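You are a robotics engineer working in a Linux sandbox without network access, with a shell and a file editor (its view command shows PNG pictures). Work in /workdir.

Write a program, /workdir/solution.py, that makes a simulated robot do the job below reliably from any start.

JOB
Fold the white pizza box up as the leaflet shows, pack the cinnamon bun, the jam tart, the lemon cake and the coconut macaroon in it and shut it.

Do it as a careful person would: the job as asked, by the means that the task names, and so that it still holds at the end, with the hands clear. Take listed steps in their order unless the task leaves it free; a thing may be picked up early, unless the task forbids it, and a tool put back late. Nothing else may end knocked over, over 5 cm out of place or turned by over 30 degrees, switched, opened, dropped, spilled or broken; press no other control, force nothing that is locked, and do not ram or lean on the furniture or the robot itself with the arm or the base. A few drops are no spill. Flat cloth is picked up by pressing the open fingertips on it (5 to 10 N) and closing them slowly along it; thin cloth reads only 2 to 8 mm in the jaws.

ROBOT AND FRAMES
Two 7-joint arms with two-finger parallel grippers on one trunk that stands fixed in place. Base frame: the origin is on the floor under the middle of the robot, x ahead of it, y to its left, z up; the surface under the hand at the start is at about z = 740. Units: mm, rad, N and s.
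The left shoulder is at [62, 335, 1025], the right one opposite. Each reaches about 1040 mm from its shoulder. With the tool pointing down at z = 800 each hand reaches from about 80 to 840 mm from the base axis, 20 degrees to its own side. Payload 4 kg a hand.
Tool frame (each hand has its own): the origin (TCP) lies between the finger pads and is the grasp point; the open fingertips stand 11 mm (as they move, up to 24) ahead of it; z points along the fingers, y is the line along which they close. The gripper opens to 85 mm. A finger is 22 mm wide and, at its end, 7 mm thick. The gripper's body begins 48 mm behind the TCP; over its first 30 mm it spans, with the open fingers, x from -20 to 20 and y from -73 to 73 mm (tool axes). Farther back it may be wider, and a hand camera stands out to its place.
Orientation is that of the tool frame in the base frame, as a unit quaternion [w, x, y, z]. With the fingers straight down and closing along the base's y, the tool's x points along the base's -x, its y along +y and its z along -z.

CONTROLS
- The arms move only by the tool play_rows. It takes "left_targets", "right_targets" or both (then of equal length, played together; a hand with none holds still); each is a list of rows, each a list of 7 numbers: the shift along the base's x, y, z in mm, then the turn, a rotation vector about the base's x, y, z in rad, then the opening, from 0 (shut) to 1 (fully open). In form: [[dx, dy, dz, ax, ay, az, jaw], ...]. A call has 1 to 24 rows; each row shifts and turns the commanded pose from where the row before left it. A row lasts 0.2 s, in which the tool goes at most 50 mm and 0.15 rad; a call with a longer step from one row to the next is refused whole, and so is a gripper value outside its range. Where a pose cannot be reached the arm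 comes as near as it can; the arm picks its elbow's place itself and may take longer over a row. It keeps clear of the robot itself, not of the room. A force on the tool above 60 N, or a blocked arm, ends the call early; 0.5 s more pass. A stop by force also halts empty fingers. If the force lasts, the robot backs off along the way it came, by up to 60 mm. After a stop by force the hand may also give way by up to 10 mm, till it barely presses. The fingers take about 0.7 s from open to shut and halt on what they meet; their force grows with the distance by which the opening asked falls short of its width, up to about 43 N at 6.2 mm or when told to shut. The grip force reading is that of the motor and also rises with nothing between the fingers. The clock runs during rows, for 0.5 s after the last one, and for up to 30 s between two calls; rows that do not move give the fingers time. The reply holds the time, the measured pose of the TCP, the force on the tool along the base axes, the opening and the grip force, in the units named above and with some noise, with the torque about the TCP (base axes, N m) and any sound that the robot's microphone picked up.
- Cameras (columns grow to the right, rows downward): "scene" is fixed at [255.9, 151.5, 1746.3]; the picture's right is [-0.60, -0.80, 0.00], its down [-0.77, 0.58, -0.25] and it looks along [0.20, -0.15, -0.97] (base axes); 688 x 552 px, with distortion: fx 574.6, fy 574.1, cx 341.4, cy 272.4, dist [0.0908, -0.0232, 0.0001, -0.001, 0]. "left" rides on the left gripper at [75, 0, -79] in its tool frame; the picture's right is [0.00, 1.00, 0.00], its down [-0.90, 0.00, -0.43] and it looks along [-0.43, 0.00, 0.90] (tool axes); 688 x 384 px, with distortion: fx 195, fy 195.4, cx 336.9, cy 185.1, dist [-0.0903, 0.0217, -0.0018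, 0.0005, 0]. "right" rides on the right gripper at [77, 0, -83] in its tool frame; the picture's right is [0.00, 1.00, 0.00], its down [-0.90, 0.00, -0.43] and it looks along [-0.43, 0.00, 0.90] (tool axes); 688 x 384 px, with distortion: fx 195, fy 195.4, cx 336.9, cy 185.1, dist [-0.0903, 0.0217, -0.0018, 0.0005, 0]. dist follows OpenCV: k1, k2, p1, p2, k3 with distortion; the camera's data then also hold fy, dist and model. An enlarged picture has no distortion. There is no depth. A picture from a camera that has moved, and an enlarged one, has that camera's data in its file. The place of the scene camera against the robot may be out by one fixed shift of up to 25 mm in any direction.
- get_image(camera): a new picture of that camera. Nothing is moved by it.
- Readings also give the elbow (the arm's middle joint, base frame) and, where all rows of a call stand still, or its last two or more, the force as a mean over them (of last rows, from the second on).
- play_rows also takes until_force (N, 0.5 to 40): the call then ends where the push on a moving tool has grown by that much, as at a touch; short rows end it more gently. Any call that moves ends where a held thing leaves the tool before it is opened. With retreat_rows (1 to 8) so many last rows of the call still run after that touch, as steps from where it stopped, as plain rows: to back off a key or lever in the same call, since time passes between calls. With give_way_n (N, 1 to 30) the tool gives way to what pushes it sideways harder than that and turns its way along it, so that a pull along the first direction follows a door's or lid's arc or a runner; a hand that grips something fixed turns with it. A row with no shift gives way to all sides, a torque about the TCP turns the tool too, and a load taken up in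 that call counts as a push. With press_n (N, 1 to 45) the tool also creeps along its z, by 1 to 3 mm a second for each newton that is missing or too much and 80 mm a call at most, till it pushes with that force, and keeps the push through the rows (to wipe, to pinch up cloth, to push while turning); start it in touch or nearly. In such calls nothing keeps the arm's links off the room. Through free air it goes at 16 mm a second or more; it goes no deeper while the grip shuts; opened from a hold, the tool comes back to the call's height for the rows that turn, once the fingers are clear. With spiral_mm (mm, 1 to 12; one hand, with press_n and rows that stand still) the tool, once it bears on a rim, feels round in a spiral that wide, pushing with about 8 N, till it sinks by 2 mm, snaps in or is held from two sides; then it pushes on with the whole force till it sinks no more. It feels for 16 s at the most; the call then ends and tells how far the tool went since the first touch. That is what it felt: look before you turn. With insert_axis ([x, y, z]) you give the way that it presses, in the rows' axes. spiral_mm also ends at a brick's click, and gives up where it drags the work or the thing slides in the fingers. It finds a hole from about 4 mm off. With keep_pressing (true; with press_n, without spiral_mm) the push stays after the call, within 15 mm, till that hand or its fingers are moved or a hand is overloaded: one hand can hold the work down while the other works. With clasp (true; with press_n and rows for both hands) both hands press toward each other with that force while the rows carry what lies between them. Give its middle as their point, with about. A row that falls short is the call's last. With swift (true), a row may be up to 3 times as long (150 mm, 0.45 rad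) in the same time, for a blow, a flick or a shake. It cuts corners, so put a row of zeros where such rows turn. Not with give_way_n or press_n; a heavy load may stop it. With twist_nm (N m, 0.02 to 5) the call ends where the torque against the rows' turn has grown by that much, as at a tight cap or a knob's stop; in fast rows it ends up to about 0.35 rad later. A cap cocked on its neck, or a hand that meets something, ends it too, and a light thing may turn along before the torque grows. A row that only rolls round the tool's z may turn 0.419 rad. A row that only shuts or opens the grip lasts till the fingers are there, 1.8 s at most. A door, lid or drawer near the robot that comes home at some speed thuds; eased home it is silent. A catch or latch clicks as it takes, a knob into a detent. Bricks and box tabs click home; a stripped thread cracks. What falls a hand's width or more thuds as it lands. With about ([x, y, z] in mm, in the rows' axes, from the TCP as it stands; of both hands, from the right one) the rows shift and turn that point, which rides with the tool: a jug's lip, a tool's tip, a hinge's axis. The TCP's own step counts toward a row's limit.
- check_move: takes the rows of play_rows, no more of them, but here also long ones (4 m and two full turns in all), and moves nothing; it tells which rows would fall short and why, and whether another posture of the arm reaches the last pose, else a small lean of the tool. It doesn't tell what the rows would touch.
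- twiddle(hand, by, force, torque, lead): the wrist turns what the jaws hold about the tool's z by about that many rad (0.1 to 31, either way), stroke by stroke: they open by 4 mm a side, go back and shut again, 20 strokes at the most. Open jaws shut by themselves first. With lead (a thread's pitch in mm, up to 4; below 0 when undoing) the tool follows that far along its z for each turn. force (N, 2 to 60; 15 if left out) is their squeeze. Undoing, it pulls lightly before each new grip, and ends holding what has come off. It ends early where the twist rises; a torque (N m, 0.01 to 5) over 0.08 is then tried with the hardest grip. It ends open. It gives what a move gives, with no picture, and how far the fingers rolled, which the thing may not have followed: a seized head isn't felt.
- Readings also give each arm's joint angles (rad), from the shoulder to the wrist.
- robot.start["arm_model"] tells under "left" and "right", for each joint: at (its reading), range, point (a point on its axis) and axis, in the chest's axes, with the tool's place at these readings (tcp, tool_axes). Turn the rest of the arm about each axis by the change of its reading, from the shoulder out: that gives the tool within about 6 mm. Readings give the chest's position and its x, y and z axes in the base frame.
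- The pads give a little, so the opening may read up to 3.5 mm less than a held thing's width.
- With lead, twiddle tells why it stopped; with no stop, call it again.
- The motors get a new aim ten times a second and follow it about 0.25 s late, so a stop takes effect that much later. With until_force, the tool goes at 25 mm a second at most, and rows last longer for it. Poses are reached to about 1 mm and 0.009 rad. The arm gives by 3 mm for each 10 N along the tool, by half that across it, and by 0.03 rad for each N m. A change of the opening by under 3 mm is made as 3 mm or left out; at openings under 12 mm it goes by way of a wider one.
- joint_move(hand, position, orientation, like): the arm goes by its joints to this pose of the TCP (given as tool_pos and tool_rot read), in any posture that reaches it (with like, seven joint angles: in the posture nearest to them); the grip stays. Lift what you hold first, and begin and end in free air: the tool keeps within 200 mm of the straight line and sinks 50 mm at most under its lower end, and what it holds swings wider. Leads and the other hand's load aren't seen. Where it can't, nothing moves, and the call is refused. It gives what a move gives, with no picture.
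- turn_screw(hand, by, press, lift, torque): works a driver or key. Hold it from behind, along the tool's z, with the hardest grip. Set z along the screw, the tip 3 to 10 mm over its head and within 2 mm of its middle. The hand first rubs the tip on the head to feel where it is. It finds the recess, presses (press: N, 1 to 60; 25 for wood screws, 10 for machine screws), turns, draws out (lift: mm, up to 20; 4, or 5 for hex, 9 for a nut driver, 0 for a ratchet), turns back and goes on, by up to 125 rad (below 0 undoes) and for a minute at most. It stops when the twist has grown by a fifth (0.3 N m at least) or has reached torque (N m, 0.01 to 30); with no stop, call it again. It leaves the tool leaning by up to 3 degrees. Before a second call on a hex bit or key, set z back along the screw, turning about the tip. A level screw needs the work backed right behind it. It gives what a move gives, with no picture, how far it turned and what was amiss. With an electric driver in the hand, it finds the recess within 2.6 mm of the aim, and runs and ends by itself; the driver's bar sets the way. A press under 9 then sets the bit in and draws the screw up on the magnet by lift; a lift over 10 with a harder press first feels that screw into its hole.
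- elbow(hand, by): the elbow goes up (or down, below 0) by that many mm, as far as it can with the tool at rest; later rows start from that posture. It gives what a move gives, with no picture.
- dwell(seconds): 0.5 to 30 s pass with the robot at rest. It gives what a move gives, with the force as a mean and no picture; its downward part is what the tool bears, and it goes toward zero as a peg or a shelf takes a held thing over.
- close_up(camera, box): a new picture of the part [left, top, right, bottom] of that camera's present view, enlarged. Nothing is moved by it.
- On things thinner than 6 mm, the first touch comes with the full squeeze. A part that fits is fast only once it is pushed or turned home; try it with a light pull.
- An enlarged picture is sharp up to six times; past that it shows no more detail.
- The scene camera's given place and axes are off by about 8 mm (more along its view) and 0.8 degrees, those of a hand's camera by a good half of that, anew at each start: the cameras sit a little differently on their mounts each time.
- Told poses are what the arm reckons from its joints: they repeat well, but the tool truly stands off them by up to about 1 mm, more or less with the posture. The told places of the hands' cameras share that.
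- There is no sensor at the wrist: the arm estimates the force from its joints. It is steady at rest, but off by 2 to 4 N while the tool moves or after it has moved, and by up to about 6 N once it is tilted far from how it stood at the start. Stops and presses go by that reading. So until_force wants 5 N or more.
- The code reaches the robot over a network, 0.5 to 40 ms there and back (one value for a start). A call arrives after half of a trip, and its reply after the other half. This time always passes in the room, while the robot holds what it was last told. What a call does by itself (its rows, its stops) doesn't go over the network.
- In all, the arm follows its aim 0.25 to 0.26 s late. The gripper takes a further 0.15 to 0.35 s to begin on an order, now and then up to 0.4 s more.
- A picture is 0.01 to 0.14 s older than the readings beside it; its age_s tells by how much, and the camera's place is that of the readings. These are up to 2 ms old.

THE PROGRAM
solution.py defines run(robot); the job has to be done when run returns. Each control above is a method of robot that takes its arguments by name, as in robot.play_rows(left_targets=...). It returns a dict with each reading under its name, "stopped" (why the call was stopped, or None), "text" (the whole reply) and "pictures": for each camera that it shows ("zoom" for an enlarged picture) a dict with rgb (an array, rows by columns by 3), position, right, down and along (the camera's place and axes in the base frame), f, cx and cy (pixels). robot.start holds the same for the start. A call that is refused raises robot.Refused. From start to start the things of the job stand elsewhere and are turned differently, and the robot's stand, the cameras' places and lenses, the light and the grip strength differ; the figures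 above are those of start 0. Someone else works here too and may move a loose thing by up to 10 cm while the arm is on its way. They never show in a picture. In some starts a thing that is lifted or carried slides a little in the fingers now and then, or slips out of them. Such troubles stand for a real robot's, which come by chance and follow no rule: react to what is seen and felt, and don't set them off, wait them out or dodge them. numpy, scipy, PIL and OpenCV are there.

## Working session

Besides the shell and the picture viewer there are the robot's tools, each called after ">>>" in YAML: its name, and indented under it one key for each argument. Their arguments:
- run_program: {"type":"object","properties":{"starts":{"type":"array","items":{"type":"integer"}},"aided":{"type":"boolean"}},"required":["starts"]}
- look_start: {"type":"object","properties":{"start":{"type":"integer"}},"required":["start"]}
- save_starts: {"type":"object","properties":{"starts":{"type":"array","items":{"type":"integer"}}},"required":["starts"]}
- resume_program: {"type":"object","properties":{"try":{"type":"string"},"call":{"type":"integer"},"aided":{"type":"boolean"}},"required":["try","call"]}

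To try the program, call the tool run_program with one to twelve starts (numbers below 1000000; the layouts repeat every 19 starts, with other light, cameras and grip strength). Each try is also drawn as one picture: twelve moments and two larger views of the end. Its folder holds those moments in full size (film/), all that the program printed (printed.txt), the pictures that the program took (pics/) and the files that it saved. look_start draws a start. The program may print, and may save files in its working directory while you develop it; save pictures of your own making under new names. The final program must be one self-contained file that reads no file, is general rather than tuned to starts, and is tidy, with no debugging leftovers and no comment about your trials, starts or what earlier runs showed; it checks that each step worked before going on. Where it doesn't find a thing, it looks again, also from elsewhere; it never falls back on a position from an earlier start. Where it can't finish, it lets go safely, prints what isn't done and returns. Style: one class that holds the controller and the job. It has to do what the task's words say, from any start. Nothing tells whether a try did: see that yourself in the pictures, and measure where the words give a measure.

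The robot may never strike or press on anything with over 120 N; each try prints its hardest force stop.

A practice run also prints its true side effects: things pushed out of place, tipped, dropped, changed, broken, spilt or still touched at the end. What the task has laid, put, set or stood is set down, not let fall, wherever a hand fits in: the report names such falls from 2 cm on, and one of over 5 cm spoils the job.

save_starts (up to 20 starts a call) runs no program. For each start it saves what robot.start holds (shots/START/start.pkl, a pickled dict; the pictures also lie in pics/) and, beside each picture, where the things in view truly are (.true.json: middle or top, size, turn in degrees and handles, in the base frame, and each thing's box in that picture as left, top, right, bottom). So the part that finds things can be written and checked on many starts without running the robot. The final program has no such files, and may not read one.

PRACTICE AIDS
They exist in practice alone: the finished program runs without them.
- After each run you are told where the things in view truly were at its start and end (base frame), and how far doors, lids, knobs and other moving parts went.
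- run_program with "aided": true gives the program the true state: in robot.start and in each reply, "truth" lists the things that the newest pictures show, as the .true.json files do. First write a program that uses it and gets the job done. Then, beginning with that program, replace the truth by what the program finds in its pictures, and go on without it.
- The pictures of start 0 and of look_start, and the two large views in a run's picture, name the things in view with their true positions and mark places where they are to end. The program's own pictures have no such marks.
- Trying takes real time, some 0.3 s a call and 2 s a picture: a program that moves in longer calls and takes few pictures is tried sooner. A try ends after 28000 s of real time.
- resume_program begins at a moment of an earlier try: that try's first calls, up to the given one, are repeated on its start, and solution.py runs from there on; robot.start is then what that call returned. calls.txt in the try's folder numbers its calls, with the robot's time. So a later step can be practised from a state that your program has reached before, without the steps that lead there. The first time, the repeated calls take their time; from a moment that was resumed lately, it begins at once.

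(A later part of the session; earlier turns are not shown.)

View /workdir/pics/end076.png

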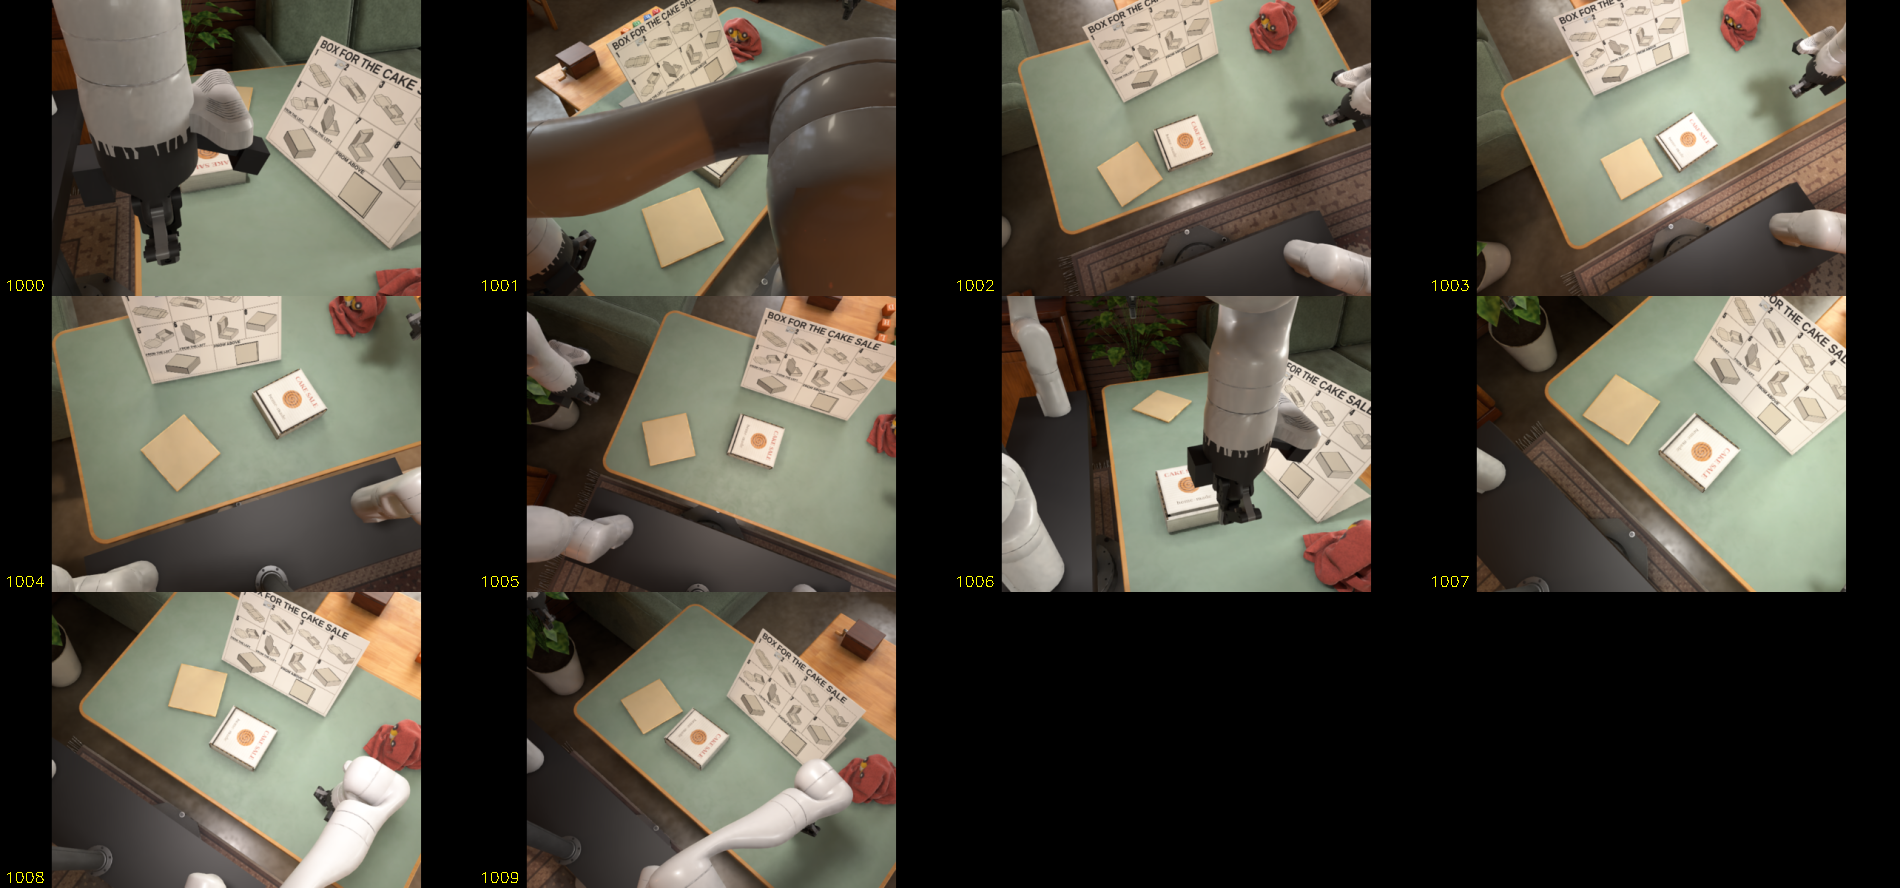

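View /workdir/pics/end076b.png

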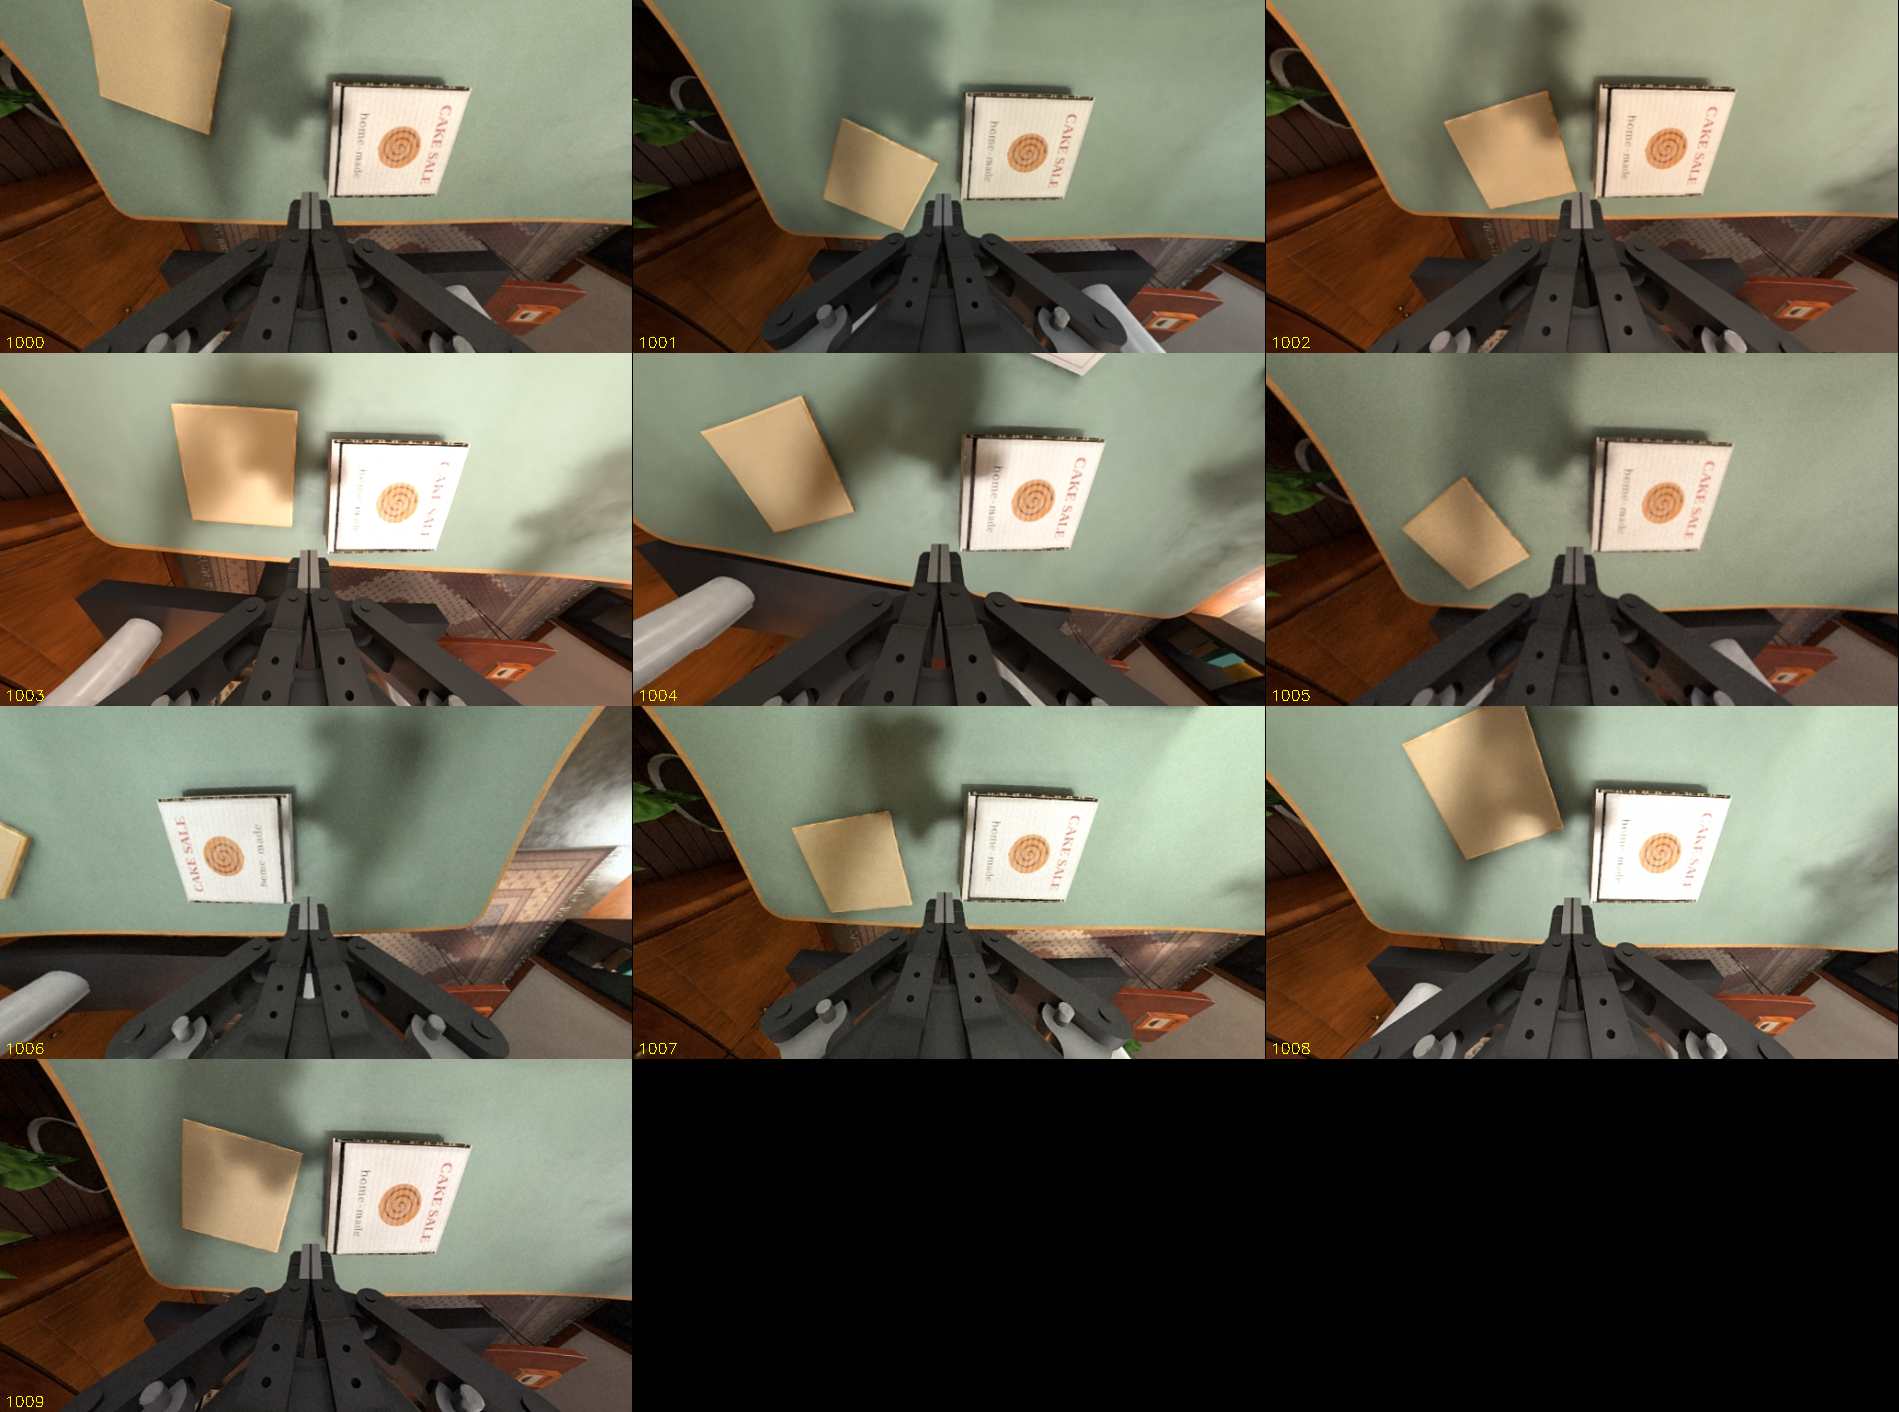

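>>> run_program:
  starts: [1010,1011,1012,1013,1014,1015,1016,1017,1018,1019]

```text
start 1010: the program ran to its end; ended at 1034 s after 607 calls; force stops 1, the hardest at 60 N; side effects: none; picture: runs/077_start1010/film.png
truly, at the start (base frame, mm): white pizza box middle [499.0, -277.0, 741.0], turned 177.0 degrees; cinnamon bun middle [423.0, 219.0, 759.0], turned -113.0 degrees; white pizza box inside top [499.0, -279.0, 743.0], turned 177.0 degrees; jam tart middle [391.0, 142.0, 759.0], turned -33.0 degrees; lemon cake middle [501.0, 187.0, 760.0], turned 47.0 degrees; coconut macaroon middle [468.0, 109.0, 761.0], turned 127.0 degrees; white pizza box front wall middle [505.0, -171.0, 742.0], turned to 0.0 degrees (shut 90.0, open 0.0); white pizza box wall top middle [506.0, -144.0, 742.0], turned to -0.0 degrees (shut 90.0, open 0.0); white pizza box inner wall middle [508.0, -116.0, 742.0], turned to -0.0 degrees (shut 90.0, open 0.0); white pizza box right front ear middle [404.0, -165.0, 742.0], turned to 0.0 degrees (shut 90.0, open 0.0); white pizza box right side middle [398.0, -272.0, 741.0], turned to 0.0 degrees (shut 90.0, open 0.0); white pizza box left front ear middle [606.0, -176.0, 741.0], turned to -0.0 degrees (shut 90.0, open 0.0); white pizza box left side middle [600.0, -283.0, 741.0], turned to -0.0 degrees (shut 90.0, open 0.0); pizza box leaflet middle [730.0, -207.0, 873.0], turned -94.0 degrees; white pizza box back wall middle [493.0, -384.0, 742.0], turned to 0.3 degrees (shut 90.0, open 0.0); white pizza box right back ear middle [392.0, -378.0, 741.0], turned to 0.0 degrees (shut 90.0, open 0.0)
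truly, at the end (base frame, mm): white pizza box middle [379.0, -261.0, 741.0], turned -164.0 degrees; cinnamon bun middle [414.0, -284.0, 753.0], turned -113.0 degrees; white pizza box inside top [379.0, -263.0, 743.0], turned -164.0 degrees; jam tart middle [345.0, -245.0, 753.0], turned -34.0 degrees; lemon cake middle [361.0, -297.0, 754.0], turned 46.0 degrees; coconut macaroon middle [399.0, -228.0, 755.0], turned 127.0 degrees; white pizza box right back ear middle [353.0, -349.0, 766.0], turned to 91.0 degrees (shut 90.0, open 0.0); white pizza box back wall middle [402.0, -340.0, 766.0], turned to 87.5 degrees (shut 90.0, open 0.0); white pizza box left back ear middle [447.0, -323.0, 766.0], turned to 90.1 degrees (shut 90.0, open 0.0); white pizza box lid middle [381.0, -268.0, 792.0], turned to 91.7 degrees (shut 90.0, open 0.0); white pizza box right lid wing middle [312.0, -284.0, 773.0], turned to 95.2 degrees (shut 90.0, open 0.0); white pizza box right side middle [305.0, -282.0, 766.0], turned to 90.2 degrees (shut 90.0, open 0.0); white pizza box left lid wing middle [447.0, -245.0, 773.0], turned to 97.0 degrees (shut 90.0, open 0.0); white pizza box left side middle [452.0, -240.0, 766.0], turned to 90.2 degrees (shut 90.0, open 0.0); white pizza box wall top middle [357.0, -186.0, 791.0], turned to 85.9 degrees (shut 90.0, open 0.0); white pizza box lid flap middle [359.0, -194.0, 773.0], turned to 87.8 degrees (shut 90.0, open 0.0)
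truly, parts that move: white pizza box front wall turns from 90 (shut) to 0 (open) degrees: 0 at the start, 0 to 91 on the way, 89.4 at the end; white pizza box wall top turns from 90 (shut) to 0 (open) degrees: -0 at the start, -0 to 98.4 on the way, 85.9 at the end; white pizza box inner wall turns from 90 (shut) to 0 (open) degrees: -0 at the start, -3.2 to 108.5 on the way, 93.2 at the end; white pizza box right front ear turns from 90 (shut) to 0 (open) degrees: 0 at the start, -73.5 to 149.7 on the way, 89.6 at the end; white pizza box right side turns from 90 (shut) to 0 (open) degrees: 0 at the start, 0 to 159.3 on the way, 90.2 at the end; white pizza box left front ear turns from 90 (shut) to 0 (open) degrees: -0 at the start, -72.4 to 147.2 on the way, 89.6 at the end; white pizza box left side turns from 90 (shut) to 0 (open) degrees: -0 at the start, -0 to 159 on the way, 90.2 at the end; white pizza box back wall turns from 90 (shut) to 0 (open) degrees: 0.3 at the start, -0.1 to 90.5 on the way, 87.5 at the end
The box is folded, packed and shut.

start 1011: the program ran to its end; ended at 890 s after 511 calls; force stops 0; side effects: none; picture: runs/077_start1011/film.png
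truly, at the start (base frame, mm): white pizza box middle [498.0, -174.0, 741.0], turned -167.0 degrees; cinnamon bun middle [625.0, 137.0, 759.0], turned 125.0 degrees; white pizza box inside top [499.0, -176.0, 743.0], turned -167.0 degrees; jam tart middle [577.0, 206.0, 759.0], turned -155.0 degrees; lemon cake middle [557.0, 89.0, 760.0], turned -75.0 degrees; coconut macaroon middle [508.0, 157.0, 761.0], turned 5.0 degrees; small cake board middle [567.0, 147.0, 744.0], turned -55.0 degrees; white pizza box left side middle [597.0, -152.0, 741.0], turned to -0.0 degrees (shut 90.0, open 0.0); white pizza box back wall middle [522.0, -278.0, 741.0], turned to -0.0 degrees (shut 90.0, open 0.0); white pizza box front wall middle [475.0, -70.0, 741.0], turned to -0.0 degrees (shut 90.0, open 0.0); white pizza box right side middle [400.0, -196.0, 741.0], turned to -0.0 degrees (shut 90.0, open 0.0); white pizza box left back ear middle [620.0, -255.0, 741.0], turned to 0.0 degrees (shut 90.0, open 0.0); white pizza box wall top middle [469.0, -43.0, 741.0], turned to -0.0 degrees (shut 90.0, open 0.0); white pizza box left front ear middle [573.0, -47.0, 741.0], turned to -0.0 degrees (shut 90.0, open 0.0); white pizza box right back ear middle [423.0, -299.0, 741.0], turned to 0.0 degrees (shut 90.0, open 0.0); white pizza box right front ear middle [376.0, -91.0, 741.0], turned to -0.0 degrees (shut 90.0, open 0.0)
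truly, at the end (base frame, mm): white pizza box middle [507.0, -72.0, 741.0], turned -179.0 degrees; cinnamon bun middle [536.0, -102.0, 753.0], turned 125.0 degrees; white pizza box inside top [507.0, -74.0, 743.0], turned -179.0 degrees; jam tart middle [478.0, -47.0, 753.0], turned -149.0 degrees; lemon cake middle [480.0, -102.0, 754.0], turned -75.0 degrees; coconut macaroon middle [535.0, -46.0, 755.0], turned 4.0 degrees; white pizza box right back ear middle [459.0, -149.0, 766.0], turned to 94.2 degrees (shut 90.0, open 0.0); white pizza box back wall middle [509.0, -154.0, 766.0], turned to 88.0 degrees (shut 90.0, open 0.0)
truly, parts that move: white pizza box left side turns from 90 (shut) to 0 (open) degrees: -0 at the start, -0 to 159.2 on the way, 90 at the end; white pizza box back wall turns from 90 (shut) to 0 (open) degrees: -0 at the start, -0.1 to 90.7 on the way, 88 at the end; white pizza box front wall turns from 90 (shut) to 0 (open) degrees: -0 at the start, -0 to 92.1 on the way, 89.5 at the end; white pizza box right side turns from 90 (shut) to 0 (open) degrees: -0 at the start, -0 to 148.1 on the way, 88.9 at the end; white pizza box left back ear turns from 90 (shut) to 0 (open) degrees: 0 at the start, -73.1 to 165.6 on the way, 95.6 at the end; white pizza box wall top turns from 90 (shut) to 0 (open) degrees: -0 at the start, -1.7 to 97.7 on the way, 81.7 at the end; white pizza box left front ear turns from 90 (shut) to 0 (open) degrees: -0 at the start, -73.1 to 152.2 on the way, 89.6 at the end; white pizza box right back ear turns from 90 (shut) to 0 (open) degrees: 0 at the start, -33.4 to 164.5 on the way, 94.2 at the end
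The box is folded, packed and shut.

start 1012: the program ran to its end; ended at 869 s after 498 calls; force stops 0; side effects: none; picture: runs/077_start1012/film.png
truly, at the start (base frame, mm): white pizza box middle [417.0, -92.0, 741.0], turned 160.0 degrees; cinnamon bun middle [390.0, 277.0, 759.0], turned 28.0 degrees; white pizza box inside top [417.0, -93.0, 743.0], turned 160.0 degrees; jam tart middle [465.0, 316.0, 759.0], turned 108.0 degrees; lemon cake middle [351.0, 351.0, 760.0], turned -172.0 degrees; coconut macaroon middle [425.0, 390.0, 761.0], turned -92.0 degrees; white pizza box right front ear middle [360.0, 44.0, 741.0], turned to -0.0 degrees (shut 90.0, open 0.0); white pizza box front wall middle [454.0, 8.0, 741.0], turned to -0.0 degrees (shut 90.0, open 0.0); white pizza box wall top middle [464.0, 34.0, 741.0], turned to -0.0 degrees (shut 90.0, open 0.0); white pizza box right side middle [322.0, -57.0, 741.0], turned to -0.0 degrees (shut 90.0, open 0.0); white pizza box inner wall middle [473.0, 60.0, 741.0], turned to 0.0 degrees (shut 90.0, open 0.0); white pizza box left front ear middle [549.0, -26.0, 741.0], turned to -0.0 degrees (shut 90.0, open 0.0); white pizza box right back ear middle [286.0, -156.0, 741.0], turned to 0.0 degrees (shut 90.0, open 0.0); white pizza box left side middle [512.0, -127.0, 741.0], turned to -0.0 degrees (shut 90.0, open 0.0); white pizza box back wall middle [381.0, -192.0, 741.0], turned to -0.0 degrees (shut 90.0, open 0.0); white pizza box left back ear middle [476.0, -226.0, 741.0], turned to 0.0 degrees (shut 90.0, open 0.0)
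truly, at the end (base frame, mm): white pizza box middle [421.0, 106.0, 741.0], turned 177.0 degrees; cinnamon bun middle [448.0, 76.0, 753.0], turned 28.0 degrees; white pizza box inside top [421.0, 105.0, 743.0], turned 177.0 degrees; jam tart middle [395.0, 132.0, 753.0], turned 108.0 degrees; lemon cake middle [393.0, 78.0, 754.0], turned -172.0 degrees; coconut macaroon middle [451.0, 132.0, 755.0], turned -93.0 degrees; small cake board middle [408.0, 333.0, 744.0], turned -152.0 degrees; small red t-shirt middle [673.0, -451.0, 772.0], its own corners (two of the hem, then the upper outer ends) [[594.0, -455.0, 741.0], [666.0, -447.0, 741.0], [722.0, -549.0, 741.0], [618.0, -374.0, 741.0]], the middle of its top edge [757.0, -473.0, 745.0], 20% lying open; white pizza box wall top middle [425.0, 185.0, 791.0], turned to 86.7 degrees (shut 90.0, open 0.0); white pizza box front wall middle [425.0, 188.0, 766.0], turned to 89.4 degrees (shut 90.0, open 0.0); white pizza box lid flap middle [425.0, 177.0, 772.0], turned to 89.3 degrees (shut 90.0, open 0.0); white pizza box inner wall middle [425.0, 181.0, 767.0], turned to 92.4 degrees (shut 90.0, open 0.0); white pizza box left front ear middle [472.0, 182.0, 766.0], turned to 89.6 degrees (shut 90.0, open 0.0)
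truly, parts that move: white pizza box right front ear turns from 90 (shut) to 0 (open) degrees: -0 at the start, -42.1 to 152.9 on the way, 89.6 at the end; white pizza box front wall turns from 90 (shut) to 0 (open) degrees: -0 at the start, -0 to 91.3 on the way, 89.4 at the end; white pizza box wall top turns from 90 (shut) to 0 (open) degrees: -0 at the start, -0.5 to 98.3 on the way, 86.7 at the end; white pizza box right side turns from 90 (shut) to 0 (open) degrees: -0 at the start, -0 to 150.3 on the way, 89.1 at the end; white pizza box inner wall turns from 90 (shut) to 0 (open) degrees: 0 at the start, -2.5 to 108.8 on the way, 92.4 at the end; white pizza box left front ear turns from 90 (shut) to 0 (open) degrees: -0 at the start, -72.2 to 149.4 on the way, 89.6 at the end; white pizza box right back ear turns from 90 (shut) to 0 (open) degrees: 0 at the start, -42 to 156.4 on the way, 89.5 at the end; white pizza box left side turns from 90 (shut) to 0 (open) degrees: -0 at the start, -0 to 158.9 on the way, 90.2 at the end
The box is folded, packed and shut.

start 1013: the program ran to its end; ended at 899 s after 502 calls; force stops 0; side effects: none; picture: runs/077_start1013/film.png
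truly, at the start (base frame, mm): white pizza box middle [588.0, -57.0, 741.0], turned 166.0 degrees; cinnamon bun middle [502.0, 245.0, 759.0], turned 13.0 degrees; white pizza box inside top [587.0, -59.0, 743.0], turned 166.0 degrees; jam tart middle [584.0, 264.0, 759.0], turned 93.0 degrees; lemon cake middle [483.0, 327.0, 760.0], turned 173.0 degrees; coconut macaroon middle [565.0, 346.0, 761.0], turned -107.0 degrees; white pizza box right side middle [489.0, -33.0, 741.0], turned to -0.0 degrees (shut 90.0, open 0.0); white pizza box right back ear middle [465.0, -136.0, 741.0], turned to 0.0 degrees (shut 90.0, open 0.0); white pizza box right front ear middle [515.0, 71.0, 741.0], turned to -0.0 degrees (shut 90.0, open 0.0); white pizza box back wall middle [563.0, -160.0, 741.0], turned to -0.0 degrees (shut 90.0, open 0.0); white pizza box front wall middle [613.0, 46.0, 741.0], turned to -0.0 degrees (shut 90.0, open 0.0); white pizza box right lid wing middle [450.0, -240.0, 741.0], turned to 0.0 degrees (shut 90.0, open 0.0); white pizza box wall top middle [619.0, 73.0, 741.0], turned to -0.0 degrees (shut 90.0, open 0.0); small cake board middle [533.0, 296.0, 744.0], turned -167.0 degrees; white pizza box lid middle [539.0, -258.0, 741.0], turned to 0.0 degrees (shut 90.0, open 0.0); white pizza box inner wall middle [626.0, 100.0, 741.0], turned to 0.0 degrees (shut 90.0, open 0.0)
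truly, at the end (base frame, mm): white pizza box middle [513.0, -49.0, 741.0], turned -178.0 degrees; cinnamon bun middle [542.0, -78.0, 753.0], turned 13.0 degrees; white pizza box inside top [513.0, -51.0, 743.0], turned -178.0 degrees; jam tart middle [484.0, -24.0, 753.0], turned 92.0 degrees; lemon cake middle [485.0, -81.0, 754.0], turned 174.0 degrees; coconut macaroon middle [537.0, -23.0, 755.0], turned -107.0 degrees; small cake board middle [533.0, 296.0, 744.0], turned -167.0 degrees; white pizza box right back ear middle [466.0, -129.0, 766.0], turned to 90.3 degrees (shut 90.0, open 0.0)
truly, parts that move: white pizza box right side turns from 90 (shut) to 0 (open) degrees: -0 at the start, -0 to 159.3 on the way, 90.1 at the end; white pizza box right back ear turns from 90 (shut) to 0 (open) degrees: 0 at the start, -73.5 to 161.9 on the way, 90.3 at the end; white pizza box right front ear turns from 90 (shut) to 0 (open) degrees: -0 at the start, -73.5 to 150.4 on the way, 89.6 at the end; white pizza box back wall turns from 90 (shut) to 0 (open) degrees: -0 at the start, -0.2 to 90.5 on the way, 87.6 at the end; white pizza box front wall turns from 90 (shut) to 0 (open) degrees: -0 at the start, -0 to 91.2 on the way, 89.5 at the end; white pizza box right lid wing turns from 90 (shut) to 0 (open) degrees: 0 at the start, 0 to 158.5 on the way, 92.5 at the end; white pizza box wall top turns from 90 (shut) to 0 (open) degrees: -0 at the start, -0 to 98.5 on the way, 81.7 at the end; white pizza box lid turns from 90 (shut) to 0 (open) degrees: 0 at the start, -1.5 to 93.6 on the way, 93.6 at the end
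The box is folded, packed and shut.

start 1014: the program ran to its end; ended at 879 s after 500 calls; force stops 0; side effects: none; picture: runs/077_start1014/film.png
truly, at the start (base frame, mm): white pizza box middle [369.0, -206.0, 741.0], turned -146.0 degrees; cinnamon bun middle [333.0, 201.0, 759.0], turned -98.0 degrees; white pizza box inside top [370.0, -208.0, 743.0], turned -146.0 degrees; jam tart middle [321.0, 117.0, 759.0], turned -18.0 degrees; lemon cake middle [417.0, 189.0, 760.0], turned 62.0 degrees; coconut macaroon middle [404.0, 105.0, 761.0], turned 142.0 degrees; white pizza box left side middle [453.0, -150.0, 741.0], turned to -0.0 degrees (shut 90.0, open 0.0); small cake board middle [369.0, 153.0, 744.0], turned 82.0 degrees; white pizza box left back ear middle [511.0, -238.0, 741.0], turned to 0.0 degrees (shut 90.0, open 0.0); white pizza box back wall middle [427.0, -295.0, 741.0], turned to -0.0 degrees (shut 90.0, open 0.0); white pizza box left front ear middle [393.0, -61.0, 741.0], turned to -0.0 degrees (shut 90.0, open 0.0); white pizza box front wall middle [310.0, -118.0, 741.0], turned to -0.0 degrees (shut 90.0, open 0.0); white pizza box wall top middle [294.0, -95.0, 741.0], turned to -0.0 degrees (shut 90.0, open 0.0); white pizza box right side middle [284.0, -262.0, 741.0], turned to -0.0 degrees (shut 90.0, open 0.0); white pizza box inner wall middle [279.0, -72.0, 741.0], turned to 0.0 degrees (shut 90.0, open 0.0); white pizza box right back ear middle [343.0, -350.0, 741.0], turned to 0.0 degrees (shut 90.0, open 0.0)
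truly, at the end (base frame, mm): white pizza box middle [392.0, -235.0, 741.0], turned -167.0 degrees; cinnamon bun middle [426.0, -258.0, 753.0], turned -98.0 degrees; white pizza box inside top [392.0, -237.0, 743.0], turned -167.0 degrees; jam tart middle [359.0, -216.0, 753.0], turned -18.0 degrees; lemon cake middle [372.0, -272.0, 754.0], turned 62.0 degrees; coconut macaroon middle [413.0, -205.0, 755.0], turned 141.0 degrees; white pizza box right back ear middle [362.0, -322.0, 766.0], turned to 90.1 degrees (shut 90.0, open 0.0); white pizza box back wall middle [411.0, -316.0, 766.0], turned to 87.5 degrees (shut 90.0, open 0.0); white pizza box left back ear middle [457.0, -299.0, 766.0], turned to 91.9 degrees (shut 90.0, open 0.0); white pizza box lid middle [393.0, -242.0, 792.0], turned to 91.0 degrees (shut 90.0, open 0.0); white pizza box right lid wing middle [324.0, -255.0, 774.0], turned to 96.4 degrees (shut 90.0, open 0.0); white pizza box right side middle [317.0, -253.0, 766.0], turned to 89.5 degrees (shut 90.0, open 0.0); white pizza box left side middle [466.0, -217.0, 766.0], turned to 90.4 degrees (shut 90.0, open 0.0); small red t-shirt middle [673.0, -551.0, 772.0], its own corners (two of the hem, then the upper outer ends) [[594.0, -555.0, 741.0], [666.0, -547.0, 741.0], [722.0, -649.0, 741.0], [618.0, -474.0, 741.0]], the middle of its top edge [757.0, -573.0, 745.0], 20% lying open; white pizza box wall top middle [373.0, -159.0, 791.0], turned to 88.6 degrees (shut 90.0, open 0.0); white pizza box lid flap middle [375.0, -167.0, 774.0], turned to 88.4 degrees (shut 90.0, open 0.0)
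truly, parts that move: white pizza box left side turns from 90 (shut) to 0 (open) degrees: -0 at the start, -0 to 159.5 on the way, 90.4 at the end; white pizza box left back ear turns from 90 (shut) to 0 (open) degrees: 0 at the start, -74.1 to 169 on the way, 91.9 at the end; white pizza box back wall turns from 90 (shut) to 0 (open) degrees: -0 at the start, -0.1 to 90.5 on the way, 87.5 at the end; white pizza box left front ear turns from 90 (shut) to 0 (open) degrees: -0 at the start, -74.1 to 150.1 on the way, 89.6 at the end; white pizza box front wall turns from 90 (shut) to 0 (open) degrees: -0 at the start, -0 to 91.3 on the way, 89.4 at the end; white pizza box wall top turns from 90 (shut) to 0 (open) degrees: -0 at the start, -0 to 98.5 on the way, 88.6 at the end; white pizza box right side turns from 90 (shut) to 0 (open) degrees: -0 at the start, -0 to 152.6 on the way, 89.5 at the end; white pizza box inner wall turns from 90 (shut) to 0 (open) degrees: 0 at the start, -3.3 to 108.7 on the way, 90.6 at the end
The box is folded, packed and shut.

start 1015: the program ran to its end; ended at 1103 s after 630 calls; force stops 1, the hardest at 60 N; side effects: none; picture: runs/077_start1015/film.png
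truly, at the start (base frame, mm): white pizza box middle [619.0, -272.0, 741.0], turned 158.0 degrees; cinnamon bun middle [530.0, 26.0, 759.0], turned 48.0 degrees; white pizza box inside top [619.0, -274.0, 743.0], turned 158.0 degrees; jam tart middle [587.0, 88.0, 759.0], turned 128.0 degrees; lemon cake middle [468.0, 82.0, 760.0], turned -152.0 degrees; coconut macaroon middle [524.0, 144.0, 761.0], turned -72.0 degrees; white pizza box right back ear middle [487.0, -333.0, 741.0], turned to 0.0 degrees (shut 90.0, open 0.0); white pizza box back wall middle [580.0, -371.0, 741.0], turned to -0.0 degrees (shut 90.0, open 0.0); small cake board middle [527.0, 85.0, 744.0], turned -132.0 degrees; white pizza box right side middle [525.0, -235.0, 741.0], turned to -0.0 degrees (shut 90.0, open 0.0); white pizza box right lid wing middle [457.0, -434.0, 741.0], turned to 0.0 degrees (shut 90.0, open 0.0); white pizza box lid middle [543.0, -465.0, 741.0], turned to 0.0 degrees (shut 90.0, open 0.0); white pizza box left back ear middle [674.0, -408.0, 741.0], turned to 0.0 degrees (shut 90.0, open 0.0); white pizza box left side middle [714.0, -309.0, 741.0], turned to -0.0 degrees (shut 90.0, open 0.0); white pizza box left lid wing middle [626.0, -501.0, 741.0], turned to 0.0 degrees (shut 90.0, open 0.0); white pizza box right front ear middle [565.0, -135.0, 741.0], turned to -0.0 degrees (shut 90.0, open 0.0)
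truly, at the end (base frame, mm): white pizza box middle [512.0, -146.0, 741.0], turned -170.0 degrees; cinnamon bun middle [545.0, -172.0, 753.0], turned 48.0 degrees; white pizza box inside top [513.0, -147.0, 743.0], turned -170.0 degrees; jam tart middle [482.0, -125.0, 753.0], turned 129.0 degrees; lemon cake middle [489.0, -179.0, 754.0], turned -151.0 degrees; coconut macaroon middle [534.0, -115.0, 755.0], turned -72.0 degrees; white pizza box right back ear middle [477.0, -230.0, 766.0], turned to 93.0 degrees (shut 90.0, open 0.0); white pizza box back wall middle [526.0, -227.0, 766.0], turned to 87.8 degrees (shut 90.0, open 0.0); white pizza box right lid wing middle [444.0, -161.0, 773.0], turned to 94.9 degrees (shut 90.0, open 0.0); white pizza box left back ear middle [573.0, -212.0, 766.0], turned to 94.3 degrees (shut 90.0, open 0.0); white pizza box right side middle [437.0, -159.0, 766.0], turned to 89.0 degrees (shut 90.0, open 0.0); white pizza box lid middle [514.0, -152.0, 792.0], turned to 91.3 degrees (shut 90.0, open 0.0)
truly, parts that move: white pizza box right back ear turns from 90 (shut) to 0 (open) degrees: 0 at the start, -30.3 to 164.1 on the way, 93 at the end; white pizza box back wall turns from 90 (shut) to 0 (open) degrees: -0 at the start, -0.5 to 90.7 on the way, 87.8 at the end; white pizza box right side turns from 90 (shut) to 0 (open) degrees: -0 at the start, -0 to 147.4 on the way, 89 at the end; white pizza box right lid wing turns from 90 (shut) to 0 (open) degrees: 0 at the start, 0 to 162.3 on the way, 94.9 at the end; white pizza box lid turns from 90 (shut) to 0 (open) degrees: 0 at the start, -1.4 to 91.3 on the way, 91.3 at the end; white pizza box left back ear turns from 90 (shut) to 0 (open) degrees: 0 at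 the start, -72.2 to 162.8 on the way, 94.3 at the end; white pizza box left side turns from 90 (shut) to 0 (open) degrees: -0 at the start, -0 to 158.9 on the way, 90.8 at the end; white pizza box left lid wing turns from 90 (shut) to 0 (open) degrees: 0 at the start, 0 to 167.7 on the way, 98.2 at the end
The box is folded, packed and shut.

start 1016: the program ran to its end; ended at 633 s after 340 calls; force stops 1, the hardest at 60 N; side effects: none; picture: runs/077_start1016/film.png
truly, at the start (base frame, mm): white pizza box middle [399.0, -257.0, 741.0], turned 161.0 degrees; cinnamon bun middle [447.0, 43.0, 759.0], turned 69.0 degrees; white pizza box inside top [399.0, -259.0, 743.0], turned 161.0 degrees; jam tart middle [477.0, 122.0, 759.0], turned 149.0 degrees; lemon cake middle [368.0, 74.0, 760.0], turned -131.0 degrees; coconut macaroon middle [399.0, 152.0, 761.0], turned -51.0 degrees; white pizza box left side middle [495.0, -290.0, 741.0], turned to -0.0 degrees (shut 90.0, open 0.0); white pizza box left back ear middle [460.0, -390.0, 741.0], turned to 0.0 degrees (shut 90.0, open 0.0); small cake board middle [423.0, 98.0, 744.0], turned -111.0 degrees; white pizza box back wall middle [364.0, -357.0, 741.0], turned to -0.0 degrees (shut 90.0, open 0.0); white pizza box left front ear middle [530.0, -189.0, 741.0], turned to -0.0 degrees (shut 90.0, open 0.0); white pizza box left lid wing middle [416.0, -486.0, 741.0], turned to 0.0 degrees (shut 90.0, open 0.0); white pizza box front wall middle [434.0, -157.0, 741.0], turned to -0.0 degrees (shut 90.0, open 0.0); white pizza box lid middle [331.0, -453.0, 741.0], turned to 0.0 degrees (shut 90.0, open 0.0); white pizza box right side middle [304.0, -224.0, 741.0], turned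 to -0.0 degrees (shut 90.0, open 0.0); white pizza box wall top middle [443.0, -130.0, 741.0], turned to -0.0 degrees (shut 90.0, open 0.0)
truly, at the end (base frame, mm): white pizza box middle [538.0, -214.0, 742.0], turned 153.0 degrees; cinnamon bun middle [447.0, 43.0, 759.0], turned 69.0 degrees; white pizza box inside top [537.0, -215.0, 743.0], turned 153.0 degrees; jam tart middle [477.0, 122.0, 759.0], turned 149.0 degrees; lemon cake middle [368.0, 74.0, 760.0], turned -131.0 degrees; coconut macaroon middle [399.0, 152.0, 761.0], turned -51.0 degrees; white pizza box right front ear middle [522.0, -119.0, 774.0], turned to 91.8 degrees (shut 90.0, open 0.0); white pizza box right back ear middle [449.0, -258.0, 774.0], turned to 86.7 degrees (shut 90.0, open 0.0); white pizza box left front ear middle [621.0, -169.0, 772.0], turned to 91.5 degrees (shut 90.0, open 0.0); white pizza box inner wall middle [596.0, -101.0, 774.0], turned to 2.5 degrees (shut 90.0, open 0.0); white pizza box left back ear middle [553.0, -306.0, 772.0], turned to 96.0 degrees (shut 90.0, open 0.0); white pizza box right side middle [463.0, -175.0, 765.0], turned to 70.3 degrees (shut 90.0, open 0.0); white pizza box left side middle [611.0, -251.0, 765.0], turned to 76.2 degrees (shut 90.0, open 0.0); pizza box leaflet middle [751.0, -204.0, 873.0], turned -99.0 degrees; white pizza box front wall middle [587.0, -119.0, 742.0], turned to 1.5 degrees (shut 90.0, open 0.0); white pizza box wall top middle [597.0, -98.0, 746.0], turned to 94.3 degrees (shut 90.0, open 0.0)
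truly, parts that move: white pizza box left side turns from 90 (shut) to 0 (open) degrees: -0 at the start, -0 to 159.7 on the way, 76.2 at the end; white pizza box left back ear turns from 90 (shut) to 0 (open) degrees: 0 at the start, -74.6 to 164.4 on the way, 96 at the end; white pizza box back wall turns from 90 (shut) to 0 (open) degrees: -0 at the start, -0.8 to 3.1 on the way, 0 at the end; white pizza box left front ear turns from 90 (shut) to 0 (open) degrees: -0 at the start, -74.6 to 154.1 on the way, 91.5 at the end; white pizza box left lid wing turns from 90 (shut) to 0 (open) degrees: 0 at the start, 0 to 0.1 on the way, 0.1 at the end; white pizza box front wall turns from 90 (shut) to 0 (open) degrees: -0 at the start, -4.2 to 115.5 on the way, 1.5 at the end; white pizza box lid turns from 90 (shut) to 0 (open) degrees: 0 at the start, 0 to 0.3 on the way, 0 at the end; white pizza box right side turns from 90 (shut) to 0 (open) degrees: -0 at the start, -0 to 152.1 on the way, 70.3 at the end
Stopped: the tabs do not click into their slots. Not done: latch the front wall, crease the back wall and the flap, fold the wings and raise the lid, pack the pastries, shut the box.

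start 1017: the program ran to its end; ended at 896 s after 513 calls; force stops 0; side effects: none; picture: runs/077_start1017/film.png
truly, at the start (base frame, mm): white pizza box middle [452.0, -223.0, 741.0], turned -167.0 degrees; cinnamon bun middle [360.0, 138.0, 759.0], turned -54.0 degrees; white pizza box inside top [452.0, -224.0, 743.0], turned -167.0 degrees; jam tart middle [410.0, 70.0, 759.0], turned 26.0 degrees; lemon cake middle [428.0, 187.0, 760.0], turned 106.0 degrees; coconut macaroon middle [477.0, 120.0, 761.0], turned -174.0 degrees; small cake board middle [419.0, 129.0, 744.0], turned 126.0 degrees; white pizza box front wall middle [428.0, -119.0, 741.0], turned to -0.0 degrees (shut 90.0, open 0.0); white pizza box wall top middle [422.0, -92.0, 741.0], turned to -0.0 degrees (shut 90.0, open 0.0); white pizza box right side middle [353.0, -245.0, 741.0], turned to -0.0 degrees (shut 90.0, open 0.0); white pizza box right front ear middle [330.0, -140.0, 741.0], turned to -0.0 degrees (shut 90.0, open 0.0); white pizza box inner wall middle [416.0, -65.0, 741.0], turned to 0.0 degrees (shut 90.0, open 0.0); white pizza box left side middle [551.0, -200.0, 741.0], turned to -0.0 degrees (shut 90.0, open 0.0); white pizza box left front ear middle [526.0, -95.0, 741.0], turned to -0.0 degrees (shut 90.0, open 0.0); white pizza box back wall middle [476.0, -326.0, 741.0], turned to -0.0 degrees (shut 90.0, open 0.0); white pizza box right back ear middle [377.0, -348.0, 741.0], turned to 0.0 degrees (shut 90.0, open 0.0)
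truly, at the end (base frame, mm): white pizza box middle [480.0, -106.0, 741.0], turned -179.0 degrees; cinnamon bun middle [510.0, -137.0, 753.0], turned -56.0 degrees; white pizza box inside top [480.0, -108.0, 743.0], turned -179.0 degrees; jam tart middle [453.0, -81.0, 753.0], turned 26.0 degrees; lemon cake middle [453.0, -138.0, 754.0], turned 104.0 degrees; coconut macaroon middle [508.0, -79.0, 755.0], turned -177.0 degrees; white pizza box right back ear middle [433.0, -185.0, 766.0], turned to 90.5 degrees (shut 90.0, open 0.0); white pizza box back wall middle [482.0, -189.0, 766.0], turned to 87.6 degrees (shut 90.0, open 0.0); white pizza box left back ear middle [531.0, -183.0, 766.0], turned to 91.1 degrees (shut 90.0, open 0.0); white pizza box lid middle [480.0, -113.0, 790.0], turned to 93.1 degrees (shut 90.0, open 0.0); white pizza box right lid wing middle [410.0, -112.0, 771.0], turned to 94.9 degrees (shut 90.0, open 0.0)
truly, parts that move: white pizza box front wall turns from 90 (shut) to 0 (open) degrees: -0 at the start, -0 to 91.7 on the way, 89.5 at the end; white pizza box wall top turns from 90 (shut) to 0 (open) degrees: -0 at the start, -0 to 98.1 on the way, 82 at the end; white pizza box right side turns from 90 (shut) to 0 (open) degrees: -0 at the start, -0 to 159.8 on the way, 90.3 at the end; white pizza box right front ear turns from 90 (shut) to 0 (open) degrees: -0 at the start, -75 to 149.6 on the way, 89.6 at the end; white pizza box inner wall turns from 90 (shut) to 0 (open) degrees: 0 at the start, -3.8 to 99.4 on the way, 97.1 at the end; white pizza box left side turns from 90 (shut) to 0 (open) degrees: -0 at the start, -0 to 158.8 on the way, 90 at the end; white pizza box left front ear turns from 90 (shut) to 0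 (open) degrees: -0 at the start, -71.9 to 149.2 on the way, 89.6 at the end; white pizza box back wall turns from 90 (shut) to 0 (open) degrees: -0 at the start, -0 to 90.5 on the way, 87.6 at the end
The box is folded, packed and shut.

start 1018: the program ran to its end; ended at 885 s after 504 calls; force stops 0; side effects: none; picture: runs/077_start1018/film.png
truly, at the start (base frame, mm): white pizza box middle [561.0, -197.0, 741.0], turned -146.0 degrees; cinnamon bun middle [639.0, 41.0, 759.0], turned -1.0 degrees; white pizza box inside top [562.0, -199.0, 743.0], turned -146.0 degrees; jam tart middle [723.0, 39.0, 759.0], turned 79.0 degrees; lemon cake middle [641.0, 125.0, 760.0], turned 159.0 degrees; coconut macaroon middle [725.0, 123.0, 761.0], turned -121.0 degrees; white pizza box right side middle [477.0, -254.0, 741.0], turned to -0.0 degrees (shut 90.0, open 0.0); white pizza box right back ear middle [537.0, -341.0, 741.0], turned to 0.0 degrees (shut 90.0, open 0.0); small cake board middle [682.0, 82.0, 744.0], turned 179.0 degrees; white pizza box right front ear middle [417.0, -165.0, 741.0], turned to -0.0 degrees (shut 90.0, open 0.0); white pizza box back wall middle [621.0, -285.0, 741.0], turned to -0.0 degrees (shut 90.0, open 0.0); white pizza box front wall middle [502.0, -109.0, 741.0], turned to -0.0 degrees (shut 90.0, open 0.0); white pizza box left front ear middle [585.0, -51.0, 741.0], turned to -0.0 degrees (shut 90.0, open 0.0); white pizza box inner wall middle [471.0, -63.0, 741.0], turned to 0.0 degrees (shut 90.0, open 0.0); white pizza box wall top middle [486.0, -86.0, 741.0], turned to -0.0 degrees (shut 90.0, open 0.0); white pizza box right lid wing middle [604.0, -422.0, 741.0], turned to 0.0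 degrees (shut 90.0, open 0.0)
truly, at the end (base frame, mm): white pizza box middle [523.0, -107.0, 741.0], turned -177.0 degrees; cinnamon bun middle [553.0, -136.0, 753.0], turned -1.0 degrees; white pizza box inside top [524.0, -108.0, 743.0], turned -177.0 degrees; jam tart middle [496.0, -83.0, 753.0], turned 77.0 degrees; lemon cake middle [497.0, -138.0, 754.0], turned 155.0 degrees; coconut macaroon middle [551.0, -78.0, 755.0], turned -120.0 degrees; white pizza box right back ear middle [478.0, -186.0, 765.0], turned to 92.7 degrees (shut 90.0, open 0.0); white pizza box back wall middle [527.0, -189.0, 766.0], turned to 87.7 degrees (shut 90.0, open 0.0); white pizza box left back ear middle [576.0, -181.0, 766.0], turned to 92.4 degrees (shut 90.0, open 0.0); white pizza box right lid wing middle [453.0, -113.0, 772.0], turned to 92.7 degrees (shut 90.0, open 0.0)
truly, parts that move: white pizza box right side turns from 90 (shut) to 0 (open) degrees: -0 at the start, -0 to 159.2 on the way, 91.2 at the end; white pizza box right back ear turns from 90 (shut) to 0 (open) degrees: 0 at the start, -73.3 to 166.9 on the way, 92.7 at the end; white pizza box right front ear turns from 90 (shut) to 0 (open) degrees: -0 at the start, -73.3 to 149.9 on the way, 89.6 at the end; white pizza box back wall turns from 90 (shut) to 0 (open) degrees: -0 at the start, -0.4 to 90.6 on the way, 87.7 at the end; white pizza box front wall turns from 90 (shut) to 0 (open) degrees: -0 at the start, -0 to 91.1 on the way, 89.5 at the end; white pizza box left front ear turns from 90 (shut) to 0 (open) degrees: -0 at the start, -72.3 to 148.2 on the way, 89.6 at the end; white pizza box inner wall turns from 90 (shut) to 0 (open) degrees: 0 at the start, -4 to 102.7 on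 the way, 97 at the end; white pizza box wall top turns from 90 (shut) to 0 (open) degrees: -0 at the start, -0 to 98.8 on the way, 82.1 at the end
The box is folded, packed and shut.

start 1019: the program ran to its end; ended at 917 s after 517 calls; force stops 0; side effects: none; picture: runs/077_start1019/film.png
truly, at the start (base frame, mm): white pizza box middle [518.0, -2.0, 741.0], turned -166.0 degrees; cinnamon bun middle [597.0, 335.0, 759.0], turned -111.0 degrees; white pizza box inside top [518.0, -4.0, 743.0], turned -166.0 degrees; jam tart middle [567.0, 257.0, 759.0], turned -31.0 degrees; lemon cake middle [675.0, 305.0, 760.0], turned 49.0 degrees; coconut macaroon middle [645.0, 227.0, 761.0], turned 129.0 degrees; white pizza box back wall middle [544.0, -105.0, 741.0], turned to -0.0 degrees (shut 90.0, open 0.0); white pizza box right back ear middle [446.0, -130.0, 741.0], turned to 0.0 degrees (shut 90.0, open 0.0); white pizza box left back ear middle [642.0, -80.0, 741.0], turned to 0.0 degrees (shut 90.0, open 0.0); white pizza box lid middle [569.0, -203.0, 741.0], turned to 0.0 degrees (shut 90.0, open 0.0); white pizza box right side middle [420.0, -28.0, 741.0], turned to -0.0 degrees (shut 90.0, open 0.0); white pizza box left side middle [616.0, 23.0, 741.0], turned to -0.0 degrees (shut 90.0, open 0.0); white pizza box right lid wing middle [482.0, -229.0, 741.0], turned to 0.0 degrees (shut 90.0, open 0.0); white pizza box left lid wing middle [658.0, -184.0, 741.0], turned to 0.0 degrees (shut 90.0, open 0.0); white pizza box front wall middle [491.0, 100.0, 741.0], turned to -0.0 degrees (shut 90.0, open 0.0); white pizza box right front ear middle [393.0, 77.0, 741.0], turned to -0.0 degrees (shut 90.0, open 0.0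)
truly, at the end (base frame, mm): white pizza box middle [511.0, -41.0, 741.0], turned -180.0 degrees; cinnamon bun middle [541.0, -69.0, 753.0], turned -112.0 degrees; white pizza box inside top [511.0, -43.0, 743.0], turned -180.0 degrees; jam tart middle [484.0, -15.0, 753.0], turned -31.0 degrees; lemon cake middle [484.0, -71.0, 754.0], turned 49.0 degrees; coconut macaroon middle [540.0, -15.0, 755.0], turned 128.0 degrees; small cake board middle [621.0, 281.0, 744.0], turned 69.0 degrees
truly, parts that move: white pizza box back wall turns from 90 (shut) to 0 (open) degrees: -0 at the start, -0.3 to 90.6 on the way, 88.9 at the end; white pizza box right back ear turns from 90 (shut) to 0 (open) degrees: 0 at the start, -46.5 to 158.6 on the way, 91.4 at the end; white pizza box left back ear turns from 90 (shut) to 0 (open) degrees: 0 at the start, -72 to 162.7 on the way, 94.4 at the end; white pizza box lid turns from 90 (shut) to 0 (open) degrees: 0 at the start, -1.5 to 90.2 on the way, 90.2 at the end; white pizza box right side turns from 90 (shut) to 0 (open) degrees: -0 at the start, -0 to 151.4 on the way, 88.9 at the end; white pizza box left side turns from 90 (shut) to 0 (open) degrees: -0 at the start, -0 to 158.9 on the way, 90.1 at the end; white pizza box right lid wing turns from 90 (shut) to 0 (open) degrees: 0 at the start, 0 to 161.6 on the way, 94.5 at the end; white pizza box left lid wing turns from 90 (shut) to 0 (open) degrees: 0 at the start, 0 to 164.3 on the way, 96.1 at the end
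The box is folded, packed and shut.
```

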